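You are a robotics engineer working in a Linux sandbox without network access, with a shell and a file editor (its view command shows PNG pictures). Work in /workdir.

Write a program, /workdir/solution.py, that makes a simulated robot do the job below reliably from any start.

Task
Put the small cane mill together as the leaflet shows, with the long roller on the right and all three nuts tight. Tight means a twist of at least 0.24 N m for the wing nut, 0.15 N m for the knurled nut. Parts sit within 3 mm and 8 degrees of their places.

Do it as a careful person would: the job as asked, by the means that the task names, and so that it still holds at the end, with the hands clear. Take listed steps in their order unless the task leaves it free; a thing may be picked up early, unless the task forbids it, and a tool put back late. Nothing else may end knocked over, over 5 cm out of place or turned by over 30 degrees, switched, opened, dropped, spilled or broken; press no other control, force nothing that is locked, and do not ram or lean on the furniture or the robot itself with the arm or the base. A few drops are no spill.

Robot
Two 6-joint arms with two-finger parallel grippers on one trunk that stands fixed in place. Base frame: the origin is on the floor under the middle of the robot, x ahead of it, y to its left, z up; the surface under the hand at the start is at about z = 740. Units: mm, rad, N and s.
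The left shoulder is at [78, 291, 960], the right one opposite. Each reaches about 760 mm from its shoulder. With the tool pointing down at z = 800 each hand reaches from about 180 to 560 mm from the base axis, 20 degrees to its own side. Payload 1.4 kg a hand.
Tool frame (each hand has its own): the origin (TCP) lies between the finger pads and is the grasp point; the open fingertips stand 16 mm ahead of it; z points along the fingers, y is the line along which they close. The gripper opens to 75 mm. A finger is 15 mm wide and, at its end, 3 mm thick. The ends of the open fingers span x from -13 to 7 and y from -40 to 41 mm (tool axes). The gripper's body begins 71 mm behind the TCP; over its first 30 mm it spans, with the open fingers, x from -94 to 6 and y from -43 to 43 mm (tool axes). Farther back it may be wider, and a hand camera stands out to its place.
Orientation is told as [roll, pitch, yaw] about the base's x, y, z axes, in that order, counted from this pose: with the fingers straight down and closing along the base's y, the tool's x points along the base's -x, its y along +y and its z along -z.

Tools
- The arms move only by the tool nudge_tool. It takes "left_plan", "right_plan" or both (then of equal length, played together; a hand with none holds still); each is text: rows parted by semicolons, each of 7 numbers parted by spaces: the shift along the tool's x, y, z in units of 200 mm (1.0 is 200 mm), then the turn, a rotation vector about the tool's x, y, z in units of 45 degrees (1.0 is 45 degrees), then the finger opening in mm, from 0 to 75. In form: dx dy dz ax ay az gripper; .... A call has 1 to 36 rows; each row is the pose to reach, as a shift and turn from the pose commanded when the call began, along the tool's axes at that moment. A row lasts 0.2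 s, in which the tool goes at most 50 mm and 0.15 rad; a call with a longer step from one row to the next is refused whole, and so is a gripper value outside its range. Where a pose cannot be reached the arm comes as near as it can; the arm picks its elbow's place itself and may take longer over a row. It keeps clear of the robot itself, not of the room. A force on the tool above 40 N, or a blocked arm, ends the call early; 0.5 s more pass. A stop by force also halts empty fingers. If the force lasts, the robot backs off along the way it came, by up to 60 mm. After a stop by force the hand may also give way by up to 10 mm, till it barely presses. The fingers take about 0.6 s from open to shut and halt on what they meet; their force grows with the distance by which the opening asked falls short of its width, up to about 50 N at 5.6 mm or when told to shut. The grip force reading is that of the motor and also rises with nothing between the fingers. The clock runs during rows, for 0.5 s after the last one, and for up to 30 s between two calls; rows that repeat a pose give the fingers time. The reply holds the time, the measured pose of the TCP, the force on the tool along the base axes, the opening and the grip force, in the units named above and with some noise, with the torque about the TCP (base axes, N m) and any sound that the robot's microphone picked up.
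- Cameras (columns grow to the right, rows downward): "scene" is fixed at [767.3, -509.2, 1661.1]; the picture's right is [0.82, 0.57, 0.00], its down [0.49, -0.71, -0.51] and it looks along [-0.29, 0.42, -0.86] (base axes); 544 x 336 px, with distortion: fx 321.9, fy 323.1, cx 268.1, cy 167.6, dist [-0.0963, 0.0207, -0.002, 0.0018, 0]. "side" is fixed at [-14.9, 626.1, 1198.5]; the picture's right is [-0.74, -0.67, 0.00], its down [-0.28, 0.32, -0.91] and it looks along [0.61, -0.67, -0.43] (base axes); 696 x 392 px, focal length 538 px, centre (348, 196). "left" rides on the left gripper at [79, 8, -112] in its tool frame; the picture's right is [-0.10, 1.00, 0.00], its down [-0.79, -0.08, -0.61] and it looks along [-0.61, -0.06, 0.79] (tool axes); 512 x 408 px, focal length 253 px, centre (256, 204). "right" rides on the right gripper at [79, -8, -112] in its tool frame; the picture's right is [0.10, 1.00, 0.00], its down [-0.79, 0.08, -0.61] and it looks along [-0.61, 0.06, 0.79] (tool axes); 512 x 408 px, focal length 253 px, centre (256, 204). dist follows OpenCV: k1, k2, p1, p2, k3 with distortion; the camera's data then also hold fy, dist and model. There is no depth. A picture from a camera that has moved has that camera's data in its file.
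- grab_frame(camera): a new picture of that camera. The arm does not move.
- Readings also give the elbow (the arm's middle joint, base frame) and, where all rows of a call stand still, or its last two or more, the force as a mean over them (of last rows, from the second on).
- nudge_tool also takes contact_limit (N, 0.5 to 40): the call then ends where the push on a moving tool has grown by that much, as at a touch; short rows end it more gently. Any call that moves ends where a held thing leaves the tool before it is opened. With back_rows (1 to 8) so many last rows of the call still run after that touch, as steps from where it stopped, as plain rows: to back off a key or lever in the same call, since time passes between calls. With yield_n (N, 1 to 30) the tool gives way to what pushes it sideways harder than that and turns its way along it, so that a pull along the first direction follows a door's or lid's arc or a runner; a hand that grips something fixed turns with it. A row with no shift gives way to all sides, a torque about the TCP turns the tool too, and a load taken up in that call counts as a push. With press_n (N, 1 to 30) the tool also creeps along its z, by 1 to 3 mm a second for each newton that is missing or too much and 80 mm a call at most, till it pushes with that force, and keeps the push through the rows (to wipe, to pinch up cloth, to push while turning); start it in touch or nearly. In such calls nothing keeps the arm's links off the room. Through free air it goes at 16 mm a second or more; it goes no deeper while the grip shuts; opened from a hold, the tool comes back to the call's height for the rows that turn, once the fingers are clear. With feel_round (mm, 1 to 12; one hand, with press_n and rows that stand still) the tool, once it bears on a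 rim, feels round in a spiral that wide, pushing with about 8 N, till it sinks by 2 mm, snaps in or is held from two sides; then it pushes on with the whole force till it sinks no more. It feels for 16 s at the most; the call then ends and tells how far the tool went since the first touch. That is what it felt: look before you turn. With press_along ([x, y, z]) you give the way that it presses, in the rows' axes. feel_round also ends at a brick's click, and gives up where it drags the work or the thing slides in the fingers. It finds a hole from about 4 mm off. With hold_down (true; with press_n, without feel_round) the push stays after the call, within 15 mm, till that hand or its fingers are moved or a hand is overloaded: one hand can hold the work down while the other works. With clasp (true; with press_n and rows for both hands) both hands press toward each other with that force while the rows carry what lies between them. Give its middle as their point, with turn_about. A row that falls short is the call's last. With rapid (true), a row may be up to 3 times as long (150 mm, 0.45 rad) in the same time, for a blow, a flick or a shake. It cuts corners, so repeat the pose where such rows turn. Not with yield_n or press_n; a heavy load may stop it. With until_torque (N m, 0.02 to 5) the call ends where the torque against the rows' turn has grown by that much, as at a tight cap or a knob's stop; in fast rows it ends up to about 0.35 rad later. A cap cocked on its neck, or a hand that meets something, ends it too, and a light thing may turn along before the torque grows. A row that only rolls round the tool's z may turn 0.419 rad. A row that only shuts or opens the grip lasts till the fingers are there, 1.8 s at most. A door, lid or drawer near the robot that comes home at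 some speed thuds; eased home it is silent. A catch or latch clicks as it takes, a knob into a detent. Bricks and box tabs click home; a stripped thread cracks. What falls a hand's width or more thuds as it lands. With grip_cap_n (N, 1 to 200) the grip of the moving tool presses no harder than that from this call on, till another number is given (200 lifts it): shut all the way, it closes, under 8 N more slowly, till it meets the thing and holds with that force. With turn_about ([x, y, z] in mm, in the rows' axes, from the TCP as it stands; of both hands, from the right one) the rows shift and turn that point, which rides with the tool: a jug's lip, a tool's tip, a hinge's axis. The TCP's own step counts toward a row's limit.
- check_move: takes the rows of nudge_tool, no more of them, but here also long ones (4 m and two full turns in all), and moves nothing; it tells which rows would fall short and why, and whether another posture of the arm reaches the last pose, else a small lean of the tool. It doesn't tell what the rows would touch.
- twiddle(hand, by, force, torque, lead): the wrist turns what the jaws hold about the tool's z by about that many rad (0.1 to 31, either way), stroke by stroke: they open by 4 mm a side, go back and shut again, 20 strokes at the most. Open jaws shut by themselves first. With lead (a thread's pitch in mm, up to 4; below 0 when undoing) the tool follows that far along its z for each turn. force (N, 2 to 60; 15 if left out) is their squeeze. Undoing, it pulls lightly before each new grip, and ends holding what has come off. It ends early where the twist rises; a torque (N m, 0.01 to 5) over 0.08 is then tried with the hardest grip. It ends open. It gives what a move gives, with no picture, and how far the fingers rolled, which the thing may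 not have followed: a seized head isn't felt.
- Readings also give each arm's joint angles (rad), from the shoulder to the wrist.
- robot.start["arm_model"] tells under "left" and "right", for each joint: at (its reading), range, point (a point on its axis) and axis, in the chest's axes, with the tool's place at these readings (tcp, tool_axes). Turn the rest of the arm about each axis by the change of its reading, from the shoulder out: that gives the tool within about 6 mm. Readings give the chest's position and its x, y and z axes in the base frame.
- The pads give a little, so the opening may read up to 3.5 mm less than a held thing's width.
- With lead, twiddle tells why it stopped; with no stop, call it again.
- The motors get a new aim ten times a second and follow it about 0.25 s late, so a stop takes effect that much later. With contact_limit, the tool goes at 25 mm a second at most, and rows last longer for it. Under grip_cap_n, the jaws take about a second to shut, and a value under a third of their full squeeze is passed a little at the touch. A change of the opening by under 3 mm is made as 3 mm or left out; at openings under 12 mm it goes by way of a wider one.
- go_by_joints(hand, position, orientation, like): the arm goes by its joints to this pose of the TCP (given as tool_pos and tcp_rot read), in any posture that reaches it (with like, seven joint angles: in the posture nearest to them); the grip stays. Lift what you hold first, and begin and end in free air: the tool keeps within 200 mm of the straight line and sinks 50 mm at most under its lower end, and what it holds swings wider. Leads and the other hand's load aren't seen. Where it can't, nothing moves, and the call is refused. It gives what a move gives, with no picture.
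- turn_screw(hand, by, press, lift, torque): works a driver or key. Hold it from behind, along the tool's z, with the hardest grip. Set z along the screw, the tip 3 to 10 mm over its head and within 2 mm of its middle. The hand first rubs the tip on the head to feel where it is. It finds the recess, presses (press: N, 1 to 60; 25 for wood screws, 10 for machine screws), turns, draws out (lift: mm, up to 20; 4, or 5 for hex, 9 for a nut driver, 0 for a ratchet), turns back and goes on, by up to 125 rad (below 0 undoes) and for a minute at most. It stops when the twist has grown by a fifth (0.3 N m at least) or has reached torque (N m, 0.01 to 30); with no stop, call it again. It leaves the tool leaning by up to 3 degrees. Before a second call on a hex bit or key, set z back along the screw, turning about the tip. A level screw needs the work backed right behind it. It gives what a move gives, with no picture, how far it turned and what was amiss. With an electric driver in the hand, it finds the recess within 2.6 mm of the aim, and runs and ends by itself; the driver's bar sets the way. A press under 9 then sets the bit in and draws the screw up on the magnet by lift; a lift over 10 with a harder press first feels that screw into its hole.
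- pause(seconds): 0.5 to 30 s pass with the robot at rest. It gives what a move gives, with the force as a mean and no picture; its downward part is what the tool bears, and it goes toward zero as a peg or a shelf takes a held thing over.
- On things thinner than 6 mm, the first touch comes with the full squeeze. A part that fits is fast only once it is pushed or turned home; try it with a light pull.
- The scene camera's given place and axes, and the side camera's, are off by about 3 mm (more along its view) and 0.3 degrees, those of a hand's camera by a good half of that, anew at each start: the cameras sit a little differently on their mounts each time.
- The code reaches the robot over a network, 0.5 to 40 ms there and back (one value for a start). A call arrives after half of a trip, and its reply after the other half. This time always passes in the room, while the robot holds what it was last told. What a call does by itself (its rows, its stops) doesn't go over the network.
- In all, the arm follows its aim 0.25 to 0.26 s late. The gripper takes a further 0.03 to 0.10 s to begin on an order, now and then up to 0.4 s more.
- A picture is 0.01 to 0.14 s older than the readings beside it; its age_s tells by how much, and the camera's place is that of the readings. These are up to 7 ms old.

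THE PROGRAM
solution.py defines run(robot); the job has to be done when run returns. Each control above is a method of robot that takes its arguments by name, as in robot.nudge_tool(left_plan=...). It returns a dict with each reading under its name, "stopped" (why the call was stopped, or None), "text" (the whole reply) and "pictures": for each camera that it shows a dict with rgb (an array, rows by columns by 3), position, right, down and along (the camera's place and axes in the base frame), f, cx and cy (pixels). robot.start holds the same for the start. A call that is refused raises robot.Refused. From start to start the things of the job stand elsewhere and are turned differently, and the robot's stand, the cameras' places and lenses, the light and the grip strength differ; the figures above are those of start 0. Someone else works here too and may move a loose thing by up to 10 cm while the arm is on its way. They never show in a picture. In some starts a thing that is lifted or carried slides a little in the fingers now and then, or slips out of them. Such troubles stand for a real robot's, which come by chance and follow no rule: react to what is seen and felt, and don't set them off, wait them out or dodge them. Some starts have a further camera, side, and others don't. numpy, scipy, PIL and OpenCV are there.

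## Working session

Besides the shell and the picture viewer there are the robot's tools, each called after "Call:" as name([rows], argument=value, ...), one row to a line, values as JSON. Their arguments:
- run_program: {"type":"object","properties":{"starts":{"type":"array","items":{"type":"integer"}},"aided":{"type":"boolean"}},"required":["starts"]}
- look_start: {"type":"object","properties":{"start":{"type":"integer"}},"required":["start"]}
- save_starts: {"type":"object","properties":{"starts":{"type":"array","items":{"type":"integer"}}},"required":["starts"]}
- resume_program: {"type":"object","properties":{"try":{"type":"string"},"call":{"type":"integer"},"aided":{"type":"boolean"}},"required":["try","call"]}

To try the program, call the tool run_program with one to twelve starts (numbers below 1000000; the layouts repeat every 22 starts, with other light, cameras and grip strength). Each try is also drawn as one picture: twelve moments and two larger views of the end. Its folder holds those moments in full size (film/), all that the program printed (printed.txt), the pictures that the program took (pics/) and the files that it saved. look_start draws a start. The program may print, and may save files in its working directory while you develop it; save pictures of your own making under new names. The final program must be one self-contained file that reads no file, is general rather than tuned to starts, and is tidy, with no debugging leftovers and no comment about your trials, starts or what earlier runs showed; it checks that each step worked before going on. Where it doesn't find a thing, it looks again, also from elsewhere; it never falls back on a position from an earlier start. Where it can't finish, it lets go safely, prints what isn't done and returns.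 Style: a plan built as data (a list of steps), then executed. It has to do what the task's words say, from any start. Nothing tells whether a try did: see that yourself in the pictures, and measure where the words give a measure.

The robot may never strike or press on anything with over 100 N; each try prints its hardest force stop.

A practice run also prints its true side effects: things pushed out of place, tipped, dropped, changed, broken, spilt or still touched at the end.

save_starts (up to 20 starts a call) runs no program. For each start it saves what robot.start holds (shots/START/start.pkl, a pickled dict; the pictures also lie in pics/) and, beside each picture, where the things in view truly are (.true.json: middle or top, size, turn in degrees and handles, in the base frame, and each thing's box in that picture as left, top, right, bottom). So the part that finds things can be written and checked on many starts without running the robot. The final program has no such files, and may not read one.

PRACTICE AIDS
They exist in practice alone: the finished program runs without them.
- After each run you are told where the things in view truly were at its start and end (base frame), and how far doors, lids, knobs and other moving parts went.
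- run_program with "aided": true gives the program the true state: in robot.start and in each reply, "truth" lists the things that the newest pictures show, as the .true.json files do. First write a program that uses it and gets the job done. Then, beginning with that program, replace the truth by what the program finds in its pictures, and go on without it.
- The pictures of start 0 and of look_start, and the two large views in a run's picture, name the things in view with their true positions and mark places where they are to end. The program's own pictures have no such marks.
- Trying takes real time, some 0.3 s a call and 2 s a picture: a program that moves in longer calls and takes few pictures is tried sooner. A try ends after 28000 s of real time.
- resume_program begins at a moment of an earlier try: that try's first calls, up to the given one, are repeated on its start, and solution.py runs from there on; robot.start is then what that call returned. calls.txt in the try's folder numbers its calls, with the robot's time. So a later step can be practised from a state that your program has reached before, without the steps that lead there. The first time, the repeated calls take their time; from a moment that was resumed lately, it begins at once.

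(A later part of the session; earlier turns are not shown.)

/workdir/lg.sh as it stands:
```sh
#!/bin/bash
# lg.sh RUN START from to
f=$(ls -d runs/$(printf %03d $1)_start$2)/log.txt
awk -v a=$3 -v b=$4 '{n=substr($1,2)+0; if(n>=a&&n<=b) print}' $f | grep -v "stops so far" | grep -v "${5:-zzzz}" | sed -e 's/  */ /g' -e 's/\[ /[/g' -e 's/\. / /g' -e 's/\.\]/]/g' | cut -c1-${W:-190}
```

Call:
run_program(starts=[44,45,46,47,48,49])

```text
start 44: the program ran to its end; ended at 3652 s after 2134 calls; force stops 0; side effects: none; picture: runs/066_start44/film.png
truly, at the start (base frame, mm): brass bush middle [416.0, 31.0, 750.0], turned -126.0 degrees; short roller middle [654.0, 249.0, 799.0], turned -104.0 degrees; mill gear middle [620.0, -220.0, 749.0], turned -90.0 degrees; brass bush middle [558.0, 138.0, 750.0], turned -115.0 degrees; long roller middle [637.0, 179.0, 811.0], turned -104.0 degrees; mill gear middle [619.0, -304.0, 749.0], turned -97.0 degrees; bridge plate middle [439.0, 191.0, 757.0], turned -51.0 degrees; mill crank middle [553.0, -306.0, 770.0], turned -95.0 degrees; drain strainer middle [549.0, 247.0, 755.0], turned -99.0 degrees; wing nut middle [401.0, -101.0, 750.0], turned -23.0 degrees; wing nut middle [412.0, -284.0, 750.0], turned 30.0 degrees; knurled nut middle [344.0, -231.0, 747.0], turned -108.0 degrees; bridge rest middle [439.0, 191.0, 746.0], turned -51.0 degrees
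truly, at the end (base frame, mm): brass bush middle [534.0, -27.0, 791.0], turned -124.0 degrees; short roller middle [535.0, -26.0, 838.0], turned -120.0 degrees; mill gear middle [535.0, -26.0, 879.0], turned -29.0 degrees; brass bush middle [534.0, -74.0, 791.0], turned -144.0 degrees; long roller middle [535.0, -75.0, 851.0], turned -142.0 degrees; mill gear middle [535.0, -75.0, 879.0], turned -47.0 degrees; bridge plate middle [534.0, -51.0, 863.0], turned 90.0 degrees; mill crank middle [571.0, -38.0, 919.0], turned 46.0 degrees; drain strainer middle [475.0, -50.0, 795.0], turned -131.0 degrees; wing nut middle [535.0, 35.0, 879.0], turned -8.0 degrees; wing nut middle [535.0, -135.0, 879.0], turned 20.0 degrees; knurled nut middle [535.0, -75.0, 910.0], turned -166.0 degrees; bridge rest middle [439.0, 191.0, 746.0], turned -51.0 degrees
10 > 11 #326 510s; 14 > 15 #664 1323s; 18 > 19 #853 1617s;   the knurled nut does not get tight
19 > 19 #1207 2243s;   the knurled nut does not get tight
19 > 19 #1526 2692s;   the knurled nut does not get tight
19 > 19 #1879 3190s;   the fingers miss the knurled nut
19 > 19 #1968 3343s;   the fingers miss the knurled nut
19 > 19 #2100 3585s;   the fingers miss the knurled nut
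19 > 19 #2134 3652s; 19 FAILED

real 6845 s, waited 6647, cpu 196

start 45: the program ran to its end; ended at 2165 s after 1109 calls; force stops 0; side effects: none; picture: runs/066_start45/film.png
truly, at the start (base frame, mm): brass bush middle [515.0, 104.0, 750.0], turned -84.0 degrees; short roller middle [616.0, 187.0, 799.0], turned -82.0 degrees; mill gear middle [625.0, -230.0, 749.0], turned -62.0 degrees; brass bush middle [522.0, 198.0, 750.0], turned -92.0 degrees; long roller middle [626.0, 115.0, 811.0], turned -82.0 degrees; mill gear middle [626.0, -347.0, 749.0], turned -69.0 degrees; bridge plate middle [408.0, 129.0, 757.0], turned -124.0 degrees; mill crank middle [538.0, -299.0, 770.0], turned -100.0 degrees; drain strainer middle [535.0, 256.0, 755.0], turned -68.0 degrees; wing nut middle [407.0, -122.0, 750.0], turned 4.0 degrees; wing nut middle [342.0, -199.0, 750.0], turned 8.0 degrees; knurled nut middle [371.0, -319.0, 747.0], turned -88.0 degrees; bridge rest middle [408.0, 129.0, 746.0], turned -124.0 degrees; drilled block middle [621.0, 151.0, 751.0], turned -82.0 degrees
truly, at the end (base frame, mm): brass bush middle [534.0, -74.0, 791.0], turned -94.0 degrees; short roller middle [536.0, -26.0, 838.0], turned -103.0 degrees; mill gear middle [536.0, -26.0, 879.0], turned -6.0 degrees; brass bush middle [535.0, -26.0, 791.0], turned -72.0 degrees; long roller middle [535.0, -75.0, 851.0], turned -167.0 degrees; mill gear middle [534.0, -75.0, 879.0], turned -77.0 degrees; bridge plate middle [535.0, -50.0, 863.0], turned -90.0 degrees; mill crank middle [584.0, -60.0, 919.0], turned 17.0 degrees; drain strainer middle [476.0, -51.0, 795.0], turned -124.0 degrees; wing nut middle [535.0, 35.0, 879.0], turned -11.0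 degrees; wing nut middle [535.0, -135.0, 879.0], turned 17.0 degrees; knurled nut middle [535.0, -75.0, 910.0], turned 175.0 degrees; bridge rest middle [407.0, 129.0, 746.0], turned -124.0 degrees
  the strainer is not where it was
1 > 1 #29 41s;   the left arm was stopped: stopped in row 8 (left hand): the held thing left the tool; the commanded pose is now the measured one
6 > 6 #198 306s; 10 > 11 #347 549s; 14 > 15 #691 1364s; 18 > 19 #882 1670s; 22 > 23 #1109 2166s; 
real 2941 s, waited 2783, cpu 153

start 46: the program ran to its end; ended at 2095 s after 1073 calls; force stops 0; side effects: none; picture: runs/066_start46/film.png
truly, at the start (base frame, mm): brass bush middle [446.0, 17.0, 750.0], turned -67.0 degrees; short roller middle [642.0, 193.0, 799.0], turned -87.0 degrees; mill gear middle [628.0, -188.0, 749.0], turned -100.0 degrees; brass bush middle [547.0, 160.0, 750.0], turned -82.0 degrees; long roller middle [646.0, 121.0, 811.0], turned -87.0 degrees; mill gear middle [615.0, -278.0, 749.0], turned -91.0 degrees; bridge plate middle [471.0, 197.0, 757.0], turned -97.0 degrees; mill crank middle [533.0, -265.0, 770.0], turned -85.0 degrees; drain strainer middle [560.0, 289.0, 755.0], turned -106.0 degrees; wing nut middle [445.0, -175.0, 750.0], turned -55.0 degrees; wing nut middle [394.0, -233.0, 750.0], turned 7.0 degrees; knurled nut middle [567.0, -366.0, 747.0], turned -97.0 degrees; bridge rest middle [471.0, 197.0, 746.0], turned -97.0 degrees; drilled block middle [644.0, 157.0, 751.0], turned -87.0 degrees
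truly, at the end (base frame, mm): brass bush middle [534.0, -26.0, 791.0], turned 35.0 degrees; short roller middle [535.0, -26.0, 838.0], turned -102.0 degrees; mill gear middle [534.0, -74.0, 879.0], turned -76.0 degrees; brass bush middle [535.0, -74.0, 791.0], turned -114.0 degrees; long roller middle [535.0, -74.0, 850.0], turned -168.0 degrees; mill gear middle [535.0, -26.0, 880.0], turned -5.0 degrees; bridge plate middle [535.0, -50.0, 863.0], turned -90.0 degrees; mill crank middle [584.0, -60.0, 919.0], turned 16.0 degrees; drain strainer middle [476.0, -50.0, 795.0], turned -143.0 degrees; wing nut middle [535.0, 35.0, 879.0], turned -10.0 degrees; wing nut middle [535.0, -135.0, 879.0], turned 14.0 degrees; knurled nut middle [535.0, -74.0, 910.0], turned -76.0 degrees; bridge rest middle [470.0, 197.0, 746.0], turned -97.0 degrees
10 > 11 #304 471s; 14 > 15 #644 1308s; 18 > 19 #856 1644s; 22 > 23 #1073 2095s; 
real 2794 s, waited 2653, cpu 134

start 47: the program ran to its end; ended at 2222 s after 1221 calls; force stops 0; side effects: none; picture: runs/066_start47/film.png
truly, at the start (base frame, mm): brass bush middle [538.0, 106.0, 750.0], turned -71.0 degrees; short roller middle [629.0, 177.0, 799.0], turned -78.0 degrees; mill gear middle [605.0, -232.0, 749.0], turned -114.0 degrees; brass bush middle [461.0, 175.0, 750.0], turned -69.0 degrees; long roller middle [643.0, 106.0, 811.0], turned -78.0 degrees; mill gear middle [618.0, -325.0, 749.0], turned -107.0 degrees; bridge plate middle [365.0, 88.0, 757.0], turned -80.0 degrees; mill crank middle [526.0, -249.0, 770.0], turned -86.0 degrees; drain strainer middle [434.0, 251.0, 755.0], turned -107.0 degrees; wing nut middle [422.0, -111.0, 750.0], turned -32.0 degrees; wing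 nut middle [423.0, -227.0, 750.0], turned 16.0 degrees; knurled nut middle [442.0, -341.0, 747.0], turned -77.0 degrees; bridge rest middle [365.0, 88.0, 746.0], turned -80.0 degrees; drilled block middle [636.0, 141.0, 751.0], turned -78.0 degrees
truly, at the end (base frame, mm): brass bush middle [535.0, -74.0, 791.0], turned -130.0 degrees; short roller middle [535.0, -27.0, 838.0], turned -105.0 degrees; mill gear middle [534.0, -74.0, 879.0], turned -163.0 degrees; brass bush middle [534.0, -26.0, 791.0], turned -94.0 degrees; long roller middle [534.0, -74.0, 850.0], turned -165.0 degrees; mill gear middle [535.0, -27.0, 880.0], turned -7.0 degrees; bridge plate middle [535.0, -50.0, 863.0], turned -90.0 degrees; mill crank middle [583.0, -59.0, 919.0], turned 18.0 degrees; drain strainer middle [476.0, -50.0, 795.0], turned -154.0 degrees; wing nut middle [535.0, 35.0, 879.0], turned -9.0 degrees; wing nut middle [535.0, -135.0, 879.0], turned 19.0 degrees; knurled nut middle [534.0, -74.0, 910.0], turned -53.0 degrees; bridge rest middle [364.0, 88.0, 746.0], turned -80.0 degrees
  the left arm was stopped: stopped in row 7 (left hand): the held thing left the tool; the commanded pose is now the measured one
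4 > 4 #127 192s; 10 > 11 #385 613s; 14 > 15 #741 1418s;   the gear is not where it was
15 > 15 #756 1443s; 18 > 19 #957 1746s; 22 > 23 #1221 2222s; 
real 2967 s, waited 2799, cpu 166

start 48: the program ran to its end; ended at 2583 s after 1395 calls; force stops 0; side effects: none; picture: runs/066_start48/film.png
truly, at the start (base frame, mm): brass bush middle [427.0, -4.0, 750.0], turned -93.0 degrees; short roller middle [628.0, 160.0, 799.0], turned -60.0 degrees; mill gear middle [708.0, -191.0, 749.0], turned -82.0 degrees; brass bush middle [520.0, 128.0, 750.0], turned -102.0 degrees; long roller middle [664.0, 97.0, 811.0], turned -60.0 degrees; mill gear middle [624.0, -318.0, 749.0], turned -90.0 degrees; bridge plate middle [401.0, 178.0, 757.0], turned -115.0 degrees; mill crank middle [530.0, -259.0, 770.0], turned -91.0 degrees; drain strainer middle [544.0, 234.0, 755.0], turned -95.0 degrees; wing nut middle [472.0, -211.0, 750.0], turned -9.0 degrees; wing nut middle [413.0, -324.0, 750.0], turned 16.0 degrees; knurled nut middle [434.0, -379.0, 747.0], turned -122.0 degrees; bridge rest middle [401.0, 178.0, 746.0], turned -115.0 degrees
truly, at the end (base frame, mm): brass bush middle [535.0, -26.0, 791.0], turned -35.0 degrees; short roller middle [535.0, -26.0, 838.0], turned -101.0 degrees; mill gear middle [534.0, -74.0, 879.0], turned -78.0 degrees; brass bush middle [535.0, -74.0, 791.0], turned -142.0 degrees; long roller middle [534.0, -74.0, 850.0], turned -82.0 degrees; mill gear middle [535.0, -26.0, 880.0], turned -3.0 degrees; bridge plate middle [535.0, -49.0, 863.0], turned -90.0 degrees; mill crank middle [584.0, -60.0, 919.0], turned 16.0 degrees; drain strainer middle [476.0, -50.0, 795.0], turned -138.0 degrees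; wing nut middle [535.0, 35.0, 879.0], turned -15.0 degrees; wing nut middle [535.0, -135.0, 879.0], turned 19.0 degrees; knurled nut middle [534.0, -74.0, 910.0], turned -105.0 degrees; bridge rest middle [401.0, 178.0, 746.0], turned -115.0 degrees
10 > 11 #305 494s; 14 > 15 #646 1340s; 18 > 19 #848 1665s;   the knurled nut does not get tight
19 > 19 #1185 2269s; 22 > 23 #1395 2583s; 
real 4004 s, waited 3856, cpu 146

start 49: the program ran to its end; ended at 922 s after 630 calls; force stops 0; side effects: none; picture: runs/066_start49/film.png
truly, at the start (base frame, mm): brass bush middle [507.0, 160.0, 750.0], turned -77.0 degrees; short roller middle [625.0, 173.0, 799.0], turned -77.0 degrees; mill gear middle [643.0, -114.0, 749.0], turned -77.0 degrees; brass bush middle [553.0, 117.0, 750.0], turned -103.0 degrees; long roller middle [642.0, 103.0, 811.0], turned -77.0 degrees; mill gear middle [552.0, -382.0, 749.0], turned -97.0 degrees; bridge plate middle [425.0, 150.0, 757.0], turned -107.0 degrees; mill crank middle [632.0, -243.0, 770.0], turned -75.0 degrees; drain strainer middle [527.0, 284.0, 755.0], turned -72.0 degrees; wing nut middle [386.0, -231.0, 750.0], turned -25.0 degrees; wing nut middle [460.0, -226.0, 750.0], turned -16.0 degrees; knurled nut middle [386.0, -313.0, 747.0], turned -102.0 degrees; bridge rest middle [425.0, 150.0, 746.0], turned -107.0 degrees; drilled block middle [634.0, 138.0, 751.0], turned -77.0 degrees
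truly, at the end (base frame, mm): brass bush middle [534.0, -26.0, 792.0], turned -35.0 degrees; short roller middle [529.0, -26.0, 839.0], turned -103.0 degrees; mill gear middle [643.0, -114.0, 749.0], turned -77.0 degrees; brass bush middle [534.0, -74.0, 791.0], turned -124.0 degrees; long roller middle [534.0, -73.0, 850.0], turned -136.0 degrees; mill gear middle [552.0, -382.0, 749.0], turned -97.0 degrees; bridge plate middle [425.0, 150.0, 757.0], turned -107.0 degrees; mill crank middle [632.0, -243.0, 770.0], turned -75.0 degrees; drain strainer middle [475.0, -50.0, 795.0], turned -116.0 degrees; wing nut middle [386.0, -231.0, 750.0], turned -25.0 degrees; wing nut middle [460.0, -226.0, 750.0], turned -16.0 degrees; knurled nut middle [386.0, -313.0, 747.0], turned -102.0 degrees; bridge rest middle [425.0, 150.0, 746.0], turned -107.0 degrees
  the short roller is not in its seat
  the bush is not in its seat
8 > 2 #282 449s;   the bush is nowhere to be seen
2 > 2 #362 570s;   the bush is nowhere to be seen
2 > 2 #429 658s;   the bush is nowhere to be seen
2 > 2 #496 746s;   the bush is nowhere to be seen
2 > 2 #563 833s;   the bush is nowhere to be seen
2 > 2 #630 922s; 2 FAILED

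real 899 s, waited 782, cpu 114
```

```bash
cd /workdir; ./lg.sh 66 44 853 1010 "ease\|glide" | cut -c1-150 | head -150
```

```text
#853 1617s look l knurled nut OK 0.50/87 mill 0.76 [-0.3 -24.5 169 ] lean 0.3 yaw -0 
#853 1617s ===== 19 hold the crank and tighten the knurled nut
#855 1624s travel r [300 -380 1020] miss [-0 1 -0] cpu 0.3 sim 6
#857 1627s travel l [605 4 966] miss [-2 -0 2] cpu 0.5 sim 4
#858 1627s look l crank OK 0.62/260 mill 0.00 [-0.6 -24.8 151 ] lean 7.2 yaw 44 
#861 1633s look l crank OK 0.54/260 mill 0.56 [-0.5 -24.8 150.8] lean 7.2 yaw 44 
#863 1636s look l crank OK 0.74/260 mill 0.55 [-0.5 -25 150.8] lean 7.3 yaw 44 
#865 1640s look l crank OK 0.67/260 mill 0.46 [-0.5 -25.1 150.6] lean 7.3 yaw 44 
#866 1641s set_grip l 0.0 moved [-0 -0.5 1.5] F [4.6 -0.1 0.1] open 22.0
#869 1649s travel r [530 -83 968] miss [3 1 1] cpu 0.3 sim 6
#870 1649s look r knurled nut uns OK 0.60/139 mill 0.30 [-0.2 -24.6 169.2] lean 0.3 yaw -2 
#873 1654s look r knurled nut uns OK 0.58/138 mill 0.61 [-0.2 -24.6 169 ] lean 0.1 yaw -0 
#875 1657s look r knurled nut uns OK 0.51/137 mill 0.62 [-0.2 -24.7 168.9] lean 0.1 yaw 1 
#877 1663s drag r moved [-3.6 9 0.4] turn -120 F [-9.7 -8.4 0.1] M [0.03 0.2 0.15] open 23.2
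#882 1679s drag r moved [-4.1 10.1 0.7] turn -119 F [-12.3 -10.4 0.2] M [0.07 0.1 0.17] open 24.5
#888 1698s drag r moved [-2.9 10.4 0.7] turn -120 F [-9.2 -9.3 -0.4] M [0.16 0.08 0.14] open 24.5
#893 1714s drag r moved [-3.6 9.2 0.9] turn -119 F [-6.8 -7.7 -0.3] M [0.12 0.2 0.13] open 23.2
#898 1728s STOPPED stopped in row 14 (right hand): the torque grew by the amount asked; the commanded pose is now the measured one
#900 1730s drag r moved [-4.1 6.2 0.2] turn -90 F [-0.8 -0.9 0.4] M [0.08 -0.09 0.06] open 23.2
#901 1731s drag r moved [0.4 2.8 -0 ] turn -5 F [-12.1 -9.6 0.2] M [0.09 -0.28 0.5 ] open 23.2
#902 1732s drag r moved [0.6 -0.2 0.2] turn -8 F [-11 -8.3 0.2] M [-0.14 -0.06 0.23] open 23.2
#903 1733s drag r moved [0 -0.6 0.2] turn -8 F [-11.6 -9.3 -0.2] M [-0.01 -0.08 0.15] open 23.2
#904 1734s drag r moved [0.7 -0.3 0.5] turn -7 F [-10 -9.6 0.1] M [0.02 0.09 0.14] open 23.2
#906 1736s look r knurled nut uns OK 0.64/138 mill 0.53 [0 -24.5 166.8] lean 0.1 yaw 124 
#909 1743s look r knurled nut uns OK 0.54/137 mill 0.57 [-0.1 -24.5 167.1] lean 0.0 yaw 127 
#911 1746s drag r moved [-4.2 1.6 -0.5] turn -6 F [15.1 3.5 5.2] M [-0.07 0.14 0.15] open 24.8
#912 1747s drag r moved [-0.7 0.5 -0 ] turn -7 F [13.6 3.1 4.8] M [0.04 0.12 0.16] open 24.8
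#913 1748s drag r moved [-0.3 0.2 -0.3] turn -7 F [11.7 4.3 4.9] M [0.03 0.13 0.15] open 24.8
#914 1748s drag r moved [-0.8 0.4 -0.1] turn -7 F [11.7 3.5 5 ] M [0.04 0.16 0.15] open 24.8
#915 1749s drag r moved [0.1 0.4 0.3] turn -7 F [11.7 3.3 4.2] M [0.02 0.07 0.17] open 24.8
#916 1750s drag r moved [-0.7 0.7 0.2] turn -7 F [11.9 4.5 4.3] M [0.04 0.16 0.17] open 24.8
#917 1751s drag r moved [0.1 0.9 0.3] turn -7 F [11.3 4.6 4 ] M [0.14 0.04 0.17] open 24.8
#918 1752s drag r moved [-0.5 0.3 -0.4] turn -7 F [8.8 2.1 2.6] M [0.1 0.1 0.15] open 24.8
#919 1753s drag r moved [-0.5 0.9 -0.1] turn -7 F [-5.8 -3.6 0.3] M [0.18 -0.01 0.17] open 24.8
#920 1754s drag r moved [-0.2 0.7 -0.3] turn -7 F [-9.9 -7 0.4] M [0.21 0.06 0.18] open 24.8
#921 1755s drag r moved [0.1 0.8 -0 ] turn -7 F [-11.3 -8 0.4] M [0.2 0 0.17] open 24.8
#922 1756s drag r moved [0.1 0.7 0.2] turn -7 F [-11.4 -8.3 1 ] M [0.19 0.03 0.14] open 24.8
#923 1757s drag r moved [0.1 0.7 -0.3] turn -7 F [-10.7 -8.4 0 ] M [0.24 0.05 0.16] open 24.8
#924 1758s drag r moved [0 0.5 0.3] turn -7 F [-10.4 -8.6 0 ] M [0.25 0.07 0.13] open 24.8
#925 1759s drag r moved [0.2 0.5 0.1] turn -7 F [-12.1 -10.1 -0.5] M [0.16 0.05 0.16] open 24.8
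#926 1760s drag r moved [1 1 0.3] turn -7 F [-12.3 -10.4 -0.3] M [0.2 0.02 0.15] open 24.8
#927 1760s drag r moved [2.5 -0.1 0.6] turn -7 F [-12.4 -10.3 -0.6] M [0.19 0.06 0.17] open 24.8
#932 1776s drag r moved [-4 9.5 0 ] turn -120 F [-12.5 -11.1 -0.2] M [0.06 0.1 0.14] open 23.2
#937 1791s drag r moved [-4.5 10 -0 ] turn -120 F [-13.1 -10.7 0.1] M [0.15 0.07 0.17] open 24.5
#942 1808s drag r moved [-3.9 6.6 -0 ] turn -119 F [-12.1 -10.1 -0.1] M [-0.02 0.09 0.12] open 23.2
#947 1825s drag r moved [-4.3 9.1 -0.2] turn -120 F [-12.5 -10.5 0.7] M [0.17 0.1 0.16] open 24.5
#951 1834s look r knurled nut uns OK 0.49/134 mill 0.59 [-0.1 -24.4 165.5] lean 0.1 yaw -113 
#953 1841s STOPPED stopped in row 14 (right hand): the torque grew by the amount asked; the commanded pose is now the measured one
#955 1842s drag r moved [-2.3 5.6 -0.3] turn -93 F [0.4 0.3 -0.2] M [-0.12 0.03 -0.03] open 23.2
#956 1844s drag r moved [-0.3 2 -0.5] turn -6 F [-11.4 -8.3 0 ] M [0.08 -0.17 0.2 ] open 23.2
#957 1845s drag r moved [-0.4 -0.2 0.1] turn -7 F [-9.5 -6.6 -0.2] M [0.1 -0.05 0.18] open 23.2
#958 1846s drag r moved [0.5 0.2 0.5] turn -7 F [-11.3 -9.7 -0.5] M [0.13 -0.01 0.15] open 23.2
#960 1847s look r knurled nut uns OK 0.64/135 mill 0.53 [-0.1 -24.3 165 ] lean 0.1 yaw 130 
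#964 1858s drag r moved [-4.4 2.3 -0.6] turn -6 F [14.4 4.1 4.6] M [0 0.15 0.14] open 24.8
#965 1858s drag r moved [-0.8 0.2 -0.5] turn -7 F [14 3.9 5.5] M [0.07 0.13 0.18] open 24.8
#966 1859s drag r moved [-0.6 0.2 -0.1] turn -7 F [13.5 3.7 4.6] M [0.05 0.13 0.16] open 24.8
#967 1860s drag r moved [-0.3 0.4 -0.1] turn -7 F [12.9 4 5.2] M [0.03 0.15 0.16] open 24.8
#968 1861s drag r moved [-1 0.3 0.2] turn -7 F [12.5 4.6 4.6] M [0 0.18 0.18] open 24.8
#969 1862s drag r moved [0 0.5 -0.1] turn -7 F [12.6 4.3 3 ] M [0.01 0.13 0.2 ] open 24.8
#970 1863s drag r moved [-0.1 1.1 -0.4] turn -7 F [9.9 3.8 3.7] M [0.01 0.07 0.19] open 24.8
#971 1864s drag r moved [-0.3 0.4 0.4] turn -7 F [12 4.8 4.1] M [0.03 0.11 0.16] open 24.8
#972 1865s drag r moved [-0 1 -0.2] turn -7 F [7.7 3.5 1.2] M [0.13 -0.13 0.18] open 24.8
#973 1866s drag r moved [-0.9 0.2 -0.7] turn -7 F [-9.6 -6.5 0 ] M [0.08 -0.07 0.17] open 24.8
#974 1867s drag r moved [-0.1 1 -0.3] turn -7 F [-8.8 -7.1 -0.2] M [0.11 0.03 0.17] open 24.8
#975 1868s drag r moved [0.1 0.7 0 ] turn -7 F [-10.3 -7.3 0.1] M [0.11 0.01 0.16] open 24.8
#976 1869s drag r moved [0.1 0.9 -0 ] turn -7 F [-9.9 -7.6 0.1] M [0.07 0.03 0.17] open 24.8
#977 1870s drag r moved [-0.1 0.8 -0.2] turn -7 F [-9.5 -7.3 0.4] M [0.11 0.11 0.22] open 24.8
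#978 1871s drag r moved [0.6 0.5 0.2] turn -7 F [-8.6 -6.5 0 ] M [0.17 0.05 0.17] open 24.8
#979 1872s drag r moved [0.3 0.7 -0.4] turn -7 F [-10.7 -9.6 -0.2] M [0.12 0.11 0.18] open 24.8
#980 1873s drag r moved [1.2 0.3 0.8] turn -7 F [-12 -10.6 -0.2] M [0.09 0.03 0.16] open 24.8
#985 1887s STOPPED stopped in row 12 (right hand): the torque grew by the amount asked; the commanded pose is now the measured one
#987 1888s drag r moved [-7.3 5.7 -1.8] turn -73 F [0 0.6 -0.4] M [0.04 -0.05 0.02] open 23.2
#988 1889s drag r moved [0.3 2.7 -0.2] turn -4 F [-9.9 -6.7 -0.1] M [0.09 -0.21 0.6 ] open 23.6
#990 1891s look r knurled nut uns OK 0.61/133 mill 0.54 [-0.1 -24.2 164.9] lean 0.2 yaw -65 
#994 1900s drag r moved [-3.8 1.3 -0.6] turn -6 F [14.4 3.7 5.7] M [0.02 0.18 0.15] open 24.5
#995 1901s drag r moved [-1.4 0.3 -0.1] turn -7 F [13.5 3 4.3] M [-0.01 0.09 0.14] open 24.5
#996 1902s drag r moved [-0.5 0.7 -0.2] turn -7 F [12.8 3.8 3.8] M [0.04 0.13 0.16] open 24.5
#997 1903s drag r moved [-0.4 -0.1 -0.1] turn -7 F [8.9 3.5 2.1] M [0.01 0.07 0.18] open 24.5
#998 1904s drag r moved [-0 0.3 0.2] turn -7 F [11.7 4.7 3.4] M [-0.02 0.05 0.16] open 24.5
#999 1905s drag r moved [-0.5 0.5 -0.2] turn -7 F [12.9 4.8 3.9] M [0.05 0.12 0.22] open 24.5
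#1000 1906s drag r moved [-0.1 0.6 -0.1] turn -7 F [12.5 4.7 4 ] M [0.01 0.03 0.18] open 24.5
#1001 1906s drag r moved [-0.5 0.4 0.1] turn -7 F [11.4 5.5 2.4] M [-0.05 0.19 0.25] open 24.5
#1002 1908s drag r moved [0 0.7 -0.2] turn -7 F [5 1.6 0.7] M [0 -0.02 0.23] open 24.5
#1003 1908s drag r moved [-1 0.6 -0.5] turn -7 F [-9.7 -5.9 0.3] M [0.01 -0.03 0.17] open 24.5
#1004 1909s drag r moved [0.1 0.5 0 ] turn -7 F [-9.5 -6.6 0 ] M [0.1 -0.09 0.16] open 24.5
#1005 1910s drag r moved [0.1 0.8 0 ] turn -7 F [-7.7 -5.8 0.3] M [0.11 -0.05 0.18] open 24.5
#1006 1911s drag r moved [-0.5 0.2 0.1] turn -7 F [-9.9 -8.1 -0.6] M [0.12 0.05 0.23] open 24.5
#1007 1912s drag r moved [0.2 0.6 -0.3] turn -7 F [-11.4 -8.2 -0.4] M [0.14 -0.13 0.16] open 24.5
#1008 1913s drag r moved [0.3 1.1 0.5] turn -7 F [-9.8 -8 0.4] M [0.1 0 0.19] open 24.5
#1009 1914s drag r moved [0.3 0.7 -0.2] turn -7 F [-8.3 -6.5 -0.5] M [0.07 0.03 0.16] open 24.5
#1010 1915s drag r moved [1.8 -0.1 0.4] turn -7 F [-12.2 -10 0 ] M [0.01 0.04 0.16] open 24.5
```

```bash
cd /workdir && ./lg.sh 66 49 100 290 "ease\|glide\|miss\|key" | cut -c1-170 | head -150
```

```text
#100 155s dip l 10.9 moved [-1.6 1 -5.8] F [-4.3 3.6 3.7] open 23.9
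#101 155s look l bush OK 0.72/125 mill 0.63 [0.2 24.6 50.4] lean 0.7 yaw 30 
#102 155s look r bush OK 0.37/42 mill 0.42 [0.3 24.6 50.5] lean 0.8 yaw 30 
#105 161s press l 30.0 moved [-0.6 -1.3 -9.4] F [-0.2 0.5 -0.8] open 23.9
#106 161s look l bush uns OK 0.79/82 mill 0.60 [-0.5 23.6 40.5] lean 0.4 yaw 30 
#107 161s look r bush NO None mill 0.43 [-0.5 23.6 40.5] lean 0.4 yaw 30 
#109 166s lift l 24.1 moved [0.7 -0.6 18.7] F [1.9 -2.4 -1 ] open 42.2
#110 166s look l bush OK 0.72/112 mill 0.63 [0 23.6 40.5] lean 0.4 yaw 30 
#111 166s look r bush OK 0.34/60 mill 0.41 [-0.1 23.6 40.5] lean 0.5 yaw 30 
#111 166s ===== 3 see that the left bush is home
#111 166s ===== 4 press in the right bush
#116 178s look l bush uns OK 0.72/176 mill 0.57 [17.7 168.4 -0.5] lean 0.7 yaw 3 
#116 178s TAKE bush left cost 1.3 at [540 122 740] head -27 tilt 35 goal [524 -70 781] lean 1>0 tilt 35 width 25.2
#119 181s look l bush OK 0.82/179 mill 0.49 [17.8 168.4 -0.5] lean 0.8 yaw 2 
#122 186s look l bush OK 0.74/181 mill 0.52 [17.4 168.5 -0.2] lean 0.9 yaw 4 
#124 189s look l bush OK 0.79/181 mill 0.51 [17.2 168.5 0 ] lean 0.9 yaw 6 
#125 190s set_grip l 0.0 moved [0 -0.1 0.1] F [0.4 0.9 0.1] open 24.7
#126 190s look l bush OK 0.71/152 mill 0.51 [17.3 168.6 0 ] lean 0.9 yaw 6 
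#127 193s lift l 35.0 moved [-0.8 -0.3 31.5] F [-1.3 -0.3 -3.2] open 24.7
#128 193s look l bush uns OK 0.74/152 mill 0.51 [17.2 169.4 30.7] lean 0.6 yaw 5 
#131 200s look l bush uns OK 0.79/152 mill 0.65 [-4.1 -18.5 76 ] lean 1.1 yaw -14 
#135 210s look l bush OK 0.74/151 mill 0.63 [-0.7 -25.7 61.1] lean 0.1 yaw -15 
#136 210s look r bush OK 0.55/69 mill 0.42 [-1 -25.2 61.6] lean 0.2 yaw -15 
#140 219s look l bush OK 0.76/152 mill 0.63 [0.4 -25 56.4] lean 0.2 yaw -15 
#141 219s look r bush OK 0.36/67 mill 0.40 [0.4 -25.1 56.3] lean 0.2 yaw -12 
#142 222s dip l 11.0 moved [-1.6 -0.1 -6.2] F [-9.8 8.1 1.9] open 24.7
#143 222s look l bush OK 0.79/127 mill 0.61 [-0.9 -24 49.8] lean 0.6 yaw -12 
#144 222s look r bush OK 0.35/55 mill 0.44 [-0.9 -24 49.8] lean 0.5 yaw -11 
#145 226s STOPPED stopped in row 12 (left hand): the arm was blocked; the commanded pose is now the measured one
#148 228s press l 30.0 moved [-1 -0.2 -9 ] F [-2 2.3 -2 ] open 24.7
#149 228s look l bush uns OK 0.85/88 mill 0.61 [-0.8 -23.5 40.5] lean 0.1 yaw -11 
#150 228s look r bush NO 0.20/28 mill 0.42 [-0.8 -23.5 40.5] lean 0.1 yaw -11 
#153 234s lift l 23.8 moved [3.9 -2.4 30.4] F [6.3 -5.1 0 ] open 42.6
#154 234s look l bush OK 0.85/121 mill 0.62 [-0.2 -24 40.3] lean 0.7 yaw -15 
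#155 234s look r bush OK 0.43/66 mill 0.42 [-0.4 -23.7 40.5] lean 0.8 yaw -15 
#155 234s ===== 5 see that the right bush is home
#155 234s ===== 6 stand the short roller on the left
#160 246s look l short roller uns OK 0.70/198 mill 0.00 [91.3 224.5 7.7] lean 0.3 yaw 104 
#160 246s TAKE short roller left cost 0.5 at [614 179 748] head 14 tilt 35 goal [524 -22 787] lean 0>0 tilt 35 width 8.2
#163 248s look l short roller OK 0.69/258 mill 0.00 [91.8 224.8 7.8] lean 0.6 yaw 103 
#166 253s look l short roller OK 0.71/241 mill 0.00 [91.9 224.8 7.8] lean 0.7 yaw 103 
#168 256s look l short roller OK 0.70/204 mill 0.00 [91.8 224.8 7.7] lean 0.7 yaw 103 
#169 258s set_grip l 0.0 moved [-0.2 0.5 -0 ] F [0.3 0 0.4] open 8.0
#170 258s look l short roller OK 0.72/168 mill 0.00 [91.7 224.8 7.7] lean 0.7 yaw 103 
#172 263s lift l 35.0 moved [1 -1.2 34.3] F [6.5 -1.9 -5.3] open 8.0
#173 263s look l short roller uns OK 0.68/203 mill 0.00 [93.5 223.8 41.8] lean 0.8 yaw 103 
#176 270s look l short roller uns OK 0.64/205 mill 0.68 [1.6 22.9 87.7] lean 0.2 yaw 61 
#180 279s look l short roller OK 0.67/205 mill 0.63 [4.6 19.6 72.6] lean 1.0 yaw 60 
#181 279s look r short roller OK 0.53/182 mill 0.44 [3.7 20.2 72.8] lean 0.1 yaw 60 
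#185 288s look l short roller OK 0.66/201 mill 0.64 [1.2 23 65.3] lean 0.2 yaw 60 
#186 288s look r short roller OK 0.55/185 mill 0.45 [0.9 23.3 65.4] lean 0.1 yaw 60 
#187 291s dip l 10.4 moved [-0.9 -0 -8.7] F [-6.2 4.1 -3.3] open 8.0
#188 292s drag l moved [0.6 -0.6 -9.1] turn -0 F [4 -3 1.3] M [0.13 0.22 -0.01] open 8.0
#189 292s look l short roller OK 0.64/201 mill 0.61 [-0.1 24.1 47.1] lean 0.5 yaw 60 
#190 292s look r short roller OK 0.60/176 mill 0.46 [-0.2 24.2 47.1] lean 0.6 yaw 60 
#191 295s drag l moved [0.5 -1.1 -0.2] turn -0 F [10.2 -7.6 0.8] M [0.23 0.27 -0.02] open 8.0
#194 301s lift l 34.1 moved [1.5 -1 37 ] F [6 -3.9 1 ] open 25.8
#195 301s look l short roller OK 0.64/231 mill 0.64 [0.4 23.7 48 ] lean 1.3 yaw 60 
#196 301s look r short roller OK 0.57/204 mill 0.45 [0.5 23.7 47.4] lean 0.3 yaw 60 
#196 301s ===== 7 see that the short roller is upright
#196 301s ===== 8 stand the long roller on the right
#201 311s look l long roller uns OK 0.56/186 mill 0.56 [107.7 154.4 7.6] lean 0.4 yaw 14 
#201 311s TAKE long roller left cost 1.6 at [630 108 748] head 14 tilt 45 goal [524 -71 787] lean 0>0 tilt 45 width 8.2
#204 317s look l long roller OK 0.62/260 mill 0.00 [107.7 154.5 7.5] lean 0.1 yaw 13 
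#207 323s look l long roller OK 0.65/235 mill 0.00 [107.8 154.4 7.5] lean 0.2 yaw 13 
#209 326s look l long roller OK 0.65/234 mill 0.00 [107.8 154.4 7.5] lean 0.2 yaw 13 
#211 329s look l long roller OK 0.68/255 mill 0.00 [107.8 154.4 7.5] lean 0.2 yaw 13 
#212 330s set_grip l 0.0 moved [-0 0.4 0.3] F [4 -3.1 0.9] open 8.0
#213 330s look l long roller OK 0.61/201 mill 0.00 [107.9 154.4 7.5] lean 0.2 yaw 13 
#215 336s lift l 35.0 moved [0.1 0.3 35.9] F [2.4 -0.3 -6.1] open 8.0
#216 336s look l long roller uns OK 0.68/239 mill 0.00 [107.7 154.2 43.8] lean 0.4 yaw 13 
#219 343s look l long roller uns OK 0.46/222 mill 0.62 [-0.4 -22.9 82.6] lean 2.4 yaw -44 
#223 352s look l long roller OK 0.55/223 mill 0.64 [7 -29.7 76.8] lean 1.4 yaw -45 
#224 352s look r long roller OK 0.50/210 mill 0.37 [5.4 -28 77.1] lean 0.2 yaw -44 
#228 362s look l long roller OK 0.54/211 mill 0.62 [1.8 -24.4 65.2] lean 0.3 yaw -45 
#229 362s look r long roller OK 0.55/221 mill 0.36 [1.4 -23.9 65.3] lean 0.1 yaw -45 
#231 365s look l long roller OK 0.54/214 mill 0.62 [-0.2 -24.7 64.8] lean 0.1 yaw -45 
#232 365s look r long roller OK 0.54/233 mill 0.37 [-0.3 -24.5 64.8] lean 0.1 yaw -45 
#235 372s look l long roller OK 0.56/213 mill 0.62 [0.2 -25.5 64.9] lean 0.0 yaw -45 
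#236 372s look r long roller OK 0.56/232 mill 0.37 [0.1 -25.3 65 ] lean 0.1 yaw -45 
#238 375s look l long roller OK 0.53/211 mill 0.65 [0.5 -25.3 65.1] lean 0.2 yaw -45 
#239 375s look r long roller OK 0.54/232 mill 0.35 [0.5 -25.2 65.2] lean 0.2 yaw -45 
#240 378s dip l 10.2 moved [-0.9 0 -6.2] F [-5.9 4.6 -2.4] open 8.0
#241 379s drag l moved [-0 1.1 -7.9] turn -0 F [-0.3 -0.4 -0.5] M [0.06 0.15 0.02] open 8.0
#242 379s look l long roller OK 0.61/199 mill 0.60 [-1.1 -22.9 50.4] lean 0.5 yaw -45 
#243 379s look r long roller OK 0.53/223 mill 0.37 [-1.1 -22.9 50.3] lean 0.4 yaw -45 
#244 382s drag l moved [-0.7 -0.6 -2.6] turn -0 F [0.7 -0.1 -0.3] M [0.12 0.18 0.02] open 8.0
#246 387s lift l 52.5 moved [0.7 -0.4 48.9] F [-5.1 4 -3.2] open 25.8
#247 387s look l long roller OK 0.64/200 mill 0.68 [-0.7 -24.3 46.5] lean 0.7 yaw -46 
#248 387s look r long roller OK 0.49/248 mill 0.36 [-1.1 -23.7 47.2] lean 0.3 yaw -45 
#248 387s REVISIT short roller 15
#253 395s look l short roller NO 0.15/210 mill 0.64 [0.6 23.7 47.4] lean 0.2 yaw 59 
#254 395s look l short roller uns NO 0.15/224 mill 0.63 [0.6 23.7 47.4] lean 0.2 yaw 59 
#259 406s look r short roller NO 0.18/191 mill 0.47 [0.6 23.7 47.4] lean 0.2 yaw 59 
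#260 406s look r short roller uns NO 0.18/190 mill 0.48 [0.6 23.7 47.4] lean 0.2 yaw 59 
#260 406s REVISITED short roller lost
#260 406s REVISIT long roller 3
#265 417s look l long roller OK 0.51/260 mill 0.64 [-1.1 -23.6 47.2] lean 0.1 yaw -46 
#265 417s REVISITED long roller kept
#265 417s REVISIT bush 4
#268 420s look l bush OK 0.28/79 mill 0.60 [0.4 23.9 40.3] lean 0.3 yaw 32 
#269 420s look l bush uns OK 0.29/80 mill 0.59 [0.4 23.9 40.3] lean 0.3 yaw 32 
#274 431s look r bush NO 0.19/79 mill 0.43 [0.4 23.9 40.3] lean 0.3 yaw 32 
#275 431s look r bush uns NO 0.16/79 mill 0.43 [0.4 23.9 40.3] lean 0.3 yaw 32 
#275 431s REVISITED bush lost
#275 431s REVISIT strainer 3
#280 442s look l strainer OK 0.79/179 mill 0.59 [-60.2 0.2 39.7] lean 0.7 yaw -48 
#280 442s REVISITED strainer kept
#282 449s ===== 2 press in the left bush
#285 453s shoot right fing 0.90 fing 0.96 mill 0.45 plat 0.61 rest 0.29 cran 0.52 gear 0.24 long 0.54 bloc 0.52 stra 0.75
#285 453s found short roller [603 19 761] yaw 39 lean 89 dir 41 off 189 
#285 453s still lost ['bush']
#290 468s shoot left fing 0.84 fing 0.87 mill 0.65 plat 0.89 rest 0.61 cran 0.66 gear 0.38 long 0.70 bloc 0.84 knur 0.62 stra 0.51 wing 0.66 wing 0.60
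```

```bash
cd /workdir && python3 ov.py 66 49 195 196 201 219 253 259 -s 2.5 -b 0 -c 3 && python3 -c "
import cv2
im=cv2.imread('v/a.png'); print(im.shape); cv2.imwrite('v/a.png',cv2.resize(im,None,fx=.5,fy=.5,interpolation=cv2.INTER_AREA))"; ./lg.sh 66 49 186 202 "xxx" | cut -c1-170
```

```text
(2040, 3840, 3)
#186 288s look r short roller OK 0.55/185 mill 0.45 [0.9 23.3 65.4] lean 0.1 yaw 60 
#186 288s miss 0.20
#187 291s dip l 10.4 moved [-0.9 -0 -8.7] F [-6.2 4.1 -3.3] open 8.0
#188 292s drag l moved [0.6 -0.6 -9.1] turn -0 F [4 -3 1.3] M [0.13 0.22 -0.01] open 8.0
#189 292s look l short roller OK 0.64/201 mill 0.61 [-0.1 24.1 47.1] lean 0.5 yaw 60 
#190 292s look r short roller OK 0.60/176 mill 0.46 [-0.2 24.2 47.1] lean 0.6 yaw 60 
#191 295s drag l moved [0.5 -1.1 -0.2] turn -0 F [10.2 -7.6 0.8] M [0.23 0.27 -0.02] open 8.0
#193 299s glide l moved [2 -0.5 28 ] F [1.3 -1 -1 ] open 25.8
#194 301s glide l moved [-0.5 -0.4 9 ] F [6 -3.9 1 ] open 25.8
#194 301s lift l 34.1 moved [1.5 -1 37 ] F [6 -3.9 1 ] open 25.8
#195 301s look l short roller OK 0.64/231 mill 0.64 [0.4 23.7 48 ] lean 1.3 yaw 60 
#196 301s look r short roller OK 0.57/204 mill 0.45 [0.5 23.7 47.4] lean 0.3 yaw 60 
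#196 301s ===== 7 see that the short roller is upright
#196 301s ===== 8 stand the long roller on the right
#198 307s travel r [300 -380 1020] miss [2 1 -4] cpu 0.5 sim 6
#200 311s travel l [626 119 931] miss [-4 0 1] cpu 0.6 sim 4
#201 311s look l long roller uns OK 0.56/186 mill 0.56 [107.7 154.4 7.6] lean 0.4 yaw 14 
#201 311s TAKE long roller left cost 1.6 at [630 108 748] head 14 tilt 45 goal [524 -71 787] lean 0>0 tilt 45 width 8.2
```

View /workdir/v/a.png

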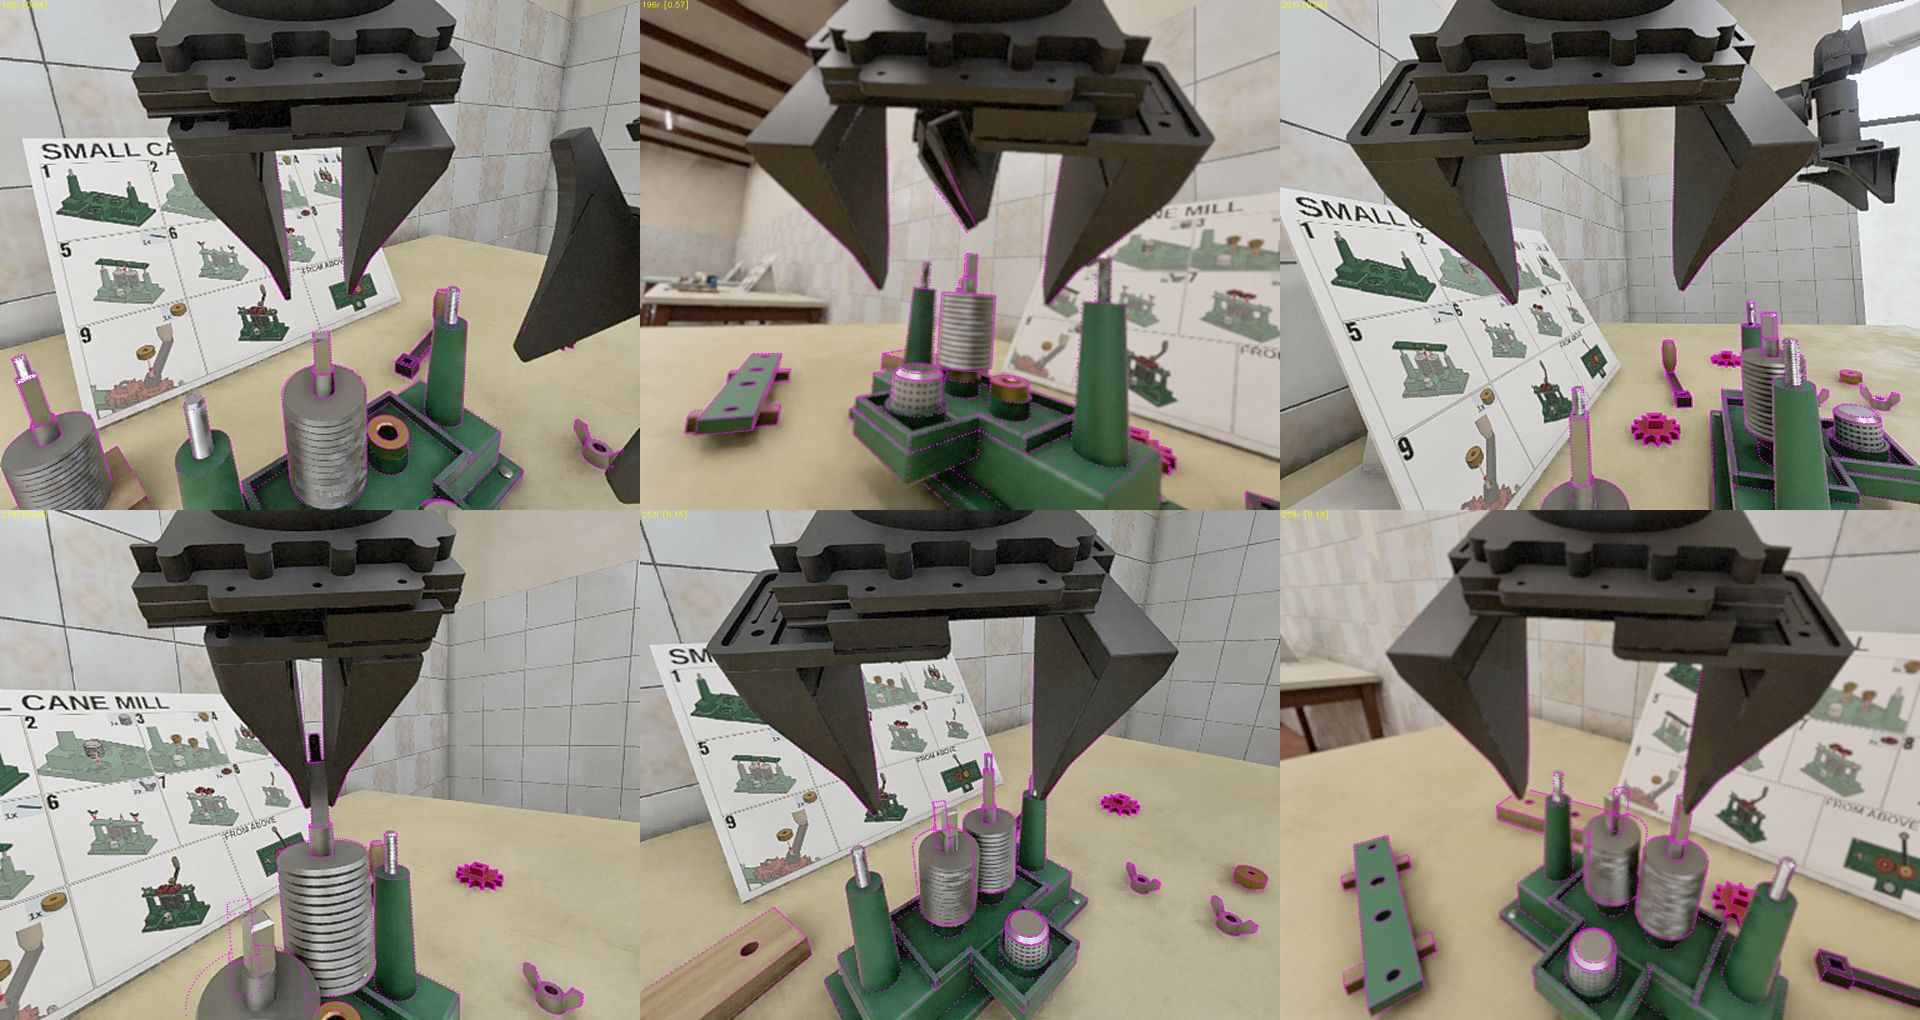

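```bash
cd /workdir && ./lg.sh 66 49 201 224 "xxx" | cut -c1-170; sed -n 215,222p runs/066_start49/calls.txt | cut -c1-1500; ls runs/066_start49/film; cat runs/066_start49/states.txt | head -12
```

```text
#201 311s look l long roller uns OK 0.56/186 mill 0.56 [107.7 154.4 7.6] lean 0.4 yaw 14 
#201 311s TAKE long roller left cost 1.6 at [630 108 748] head 14 tilt 45 goal [524 -71 787] lean 0>0 tilt 45 width 8.2
#203 317s travel l [620 106 903] miss [-5 3 -8] cpu 0.7 sim 6
#204 317s look l long roller OK 0.62/260 mill 0.00 [107.7 154.5 7.5] lean 0.1 yaw 13 
#205 320s glide l moved [4.2 -2.4 -24.1] F [0.7 0.6 -0.6] open 30.4
#206 323s ease l miss [-0.3 -0.2 2.7] [0.1 -0 0.1] trail [-5 1 -2 -8 -3 -1] w 0.0 q3 1.13
#207 323s look l long roller OK 0.65/235 mill 0.00 [107.8 154.4 7.5] lean 0.2 yaw 13 
#208 326s ease l miss [0.1 -0.9 3 ] [-0.2 -0.4 -0.1] trail [-5 4 -4 -6 -3 -1] w 0.0 q3 1.16
#209 326s look l long roller OK 0.65/234 mill 0.00 [107.8 154.4 7.5] lean 0.2 yaw 13 
#210 329s ease l miss [0.4 -0.4 1.5] [0.1 -0.1 0 ] trail [-6 4 -2 -7 -4 -1] w 0.0 q3 1.15
#211 329s look l long roller OK 0.68/255 mill 0.00 [107.8 154.4 7.5] lean 0.2 yaw 13 
#212 330s set_grip l 0.0 moved [-0 0.4 0.3] F [4 -3.1 0.9] open 8.0
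#213 330s look l long roller OK 0.61/201 mill 0.00 [107.9 154.4 7.5] lean 0.2 yaw 13 
#214 334s glide l moved [-0.5 0.6 25.4] F [6.2 -2.7 -5.1] open 8.0
#215 336s glide l moved [0.7 -0.3 10.4] F [2.4 -0.3 -6.1] open 8.0
#215 336s lift l 35.0 moved [0.1 0.3 35.9] F [2.4 -0.3 -6.1] open 8.0
#216 336s look l long roller uns OK 0.68/239 mill 0.00 [107.7 154.2 43.8] lean 0.4 yaw 13 
#218 343s travel l [517 -64 933] miss [0 -1 -3] cpu 0.8 sim 7
#219 343s look l long roller uns OK 0.46/222 mill 0.62 [-0.4 -22.9 82.6] lean 2.4 yaw -44 
#220 347s ease l miss [5.6 -3.4 5.9] [-1.1 -1 0.1] trail [-5 -0 3 -7 -3 -2] w 5.1 q3 1.30
#223 352s look l long roller OK 0.55/223 mill 0.64 [7 -29.7 76.8] lean 1.4 yaw -45 
#224 352s look r long roller OK 0.50/210 mill 0.37 [5.4 -28 77.1] lean 0.2 yaw -44 
215 336.2 s nudge_tool
216 336.2 s grab_frame
217 337.1 s check_move
218 343.4 s nudge_tool
219 343.4 s grab_frame
220 346.7 s nudge_tool
221 347.5 s check_move
222 352.0 s nudge_tool
00_0s.png
01_41s.png
02_73s.png
03_114s.png
04_166s.png
05_213s.png
06_301s.png
07_375s.png
08_524s.png
09_731s.png
10_815s.png
11_922s.png
22 find the mill and its parts
70 put the strainer into the spout
111 press in the left bush
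111 see that the left bush is home
155 press in the right bush
155 see that the right bush is home
196 stand the short roller on the left
196 see that the short roller is upright
282 stand the long roller on the right
362 press in the left bush
429 press in the left bush
496 press in the left bush
```

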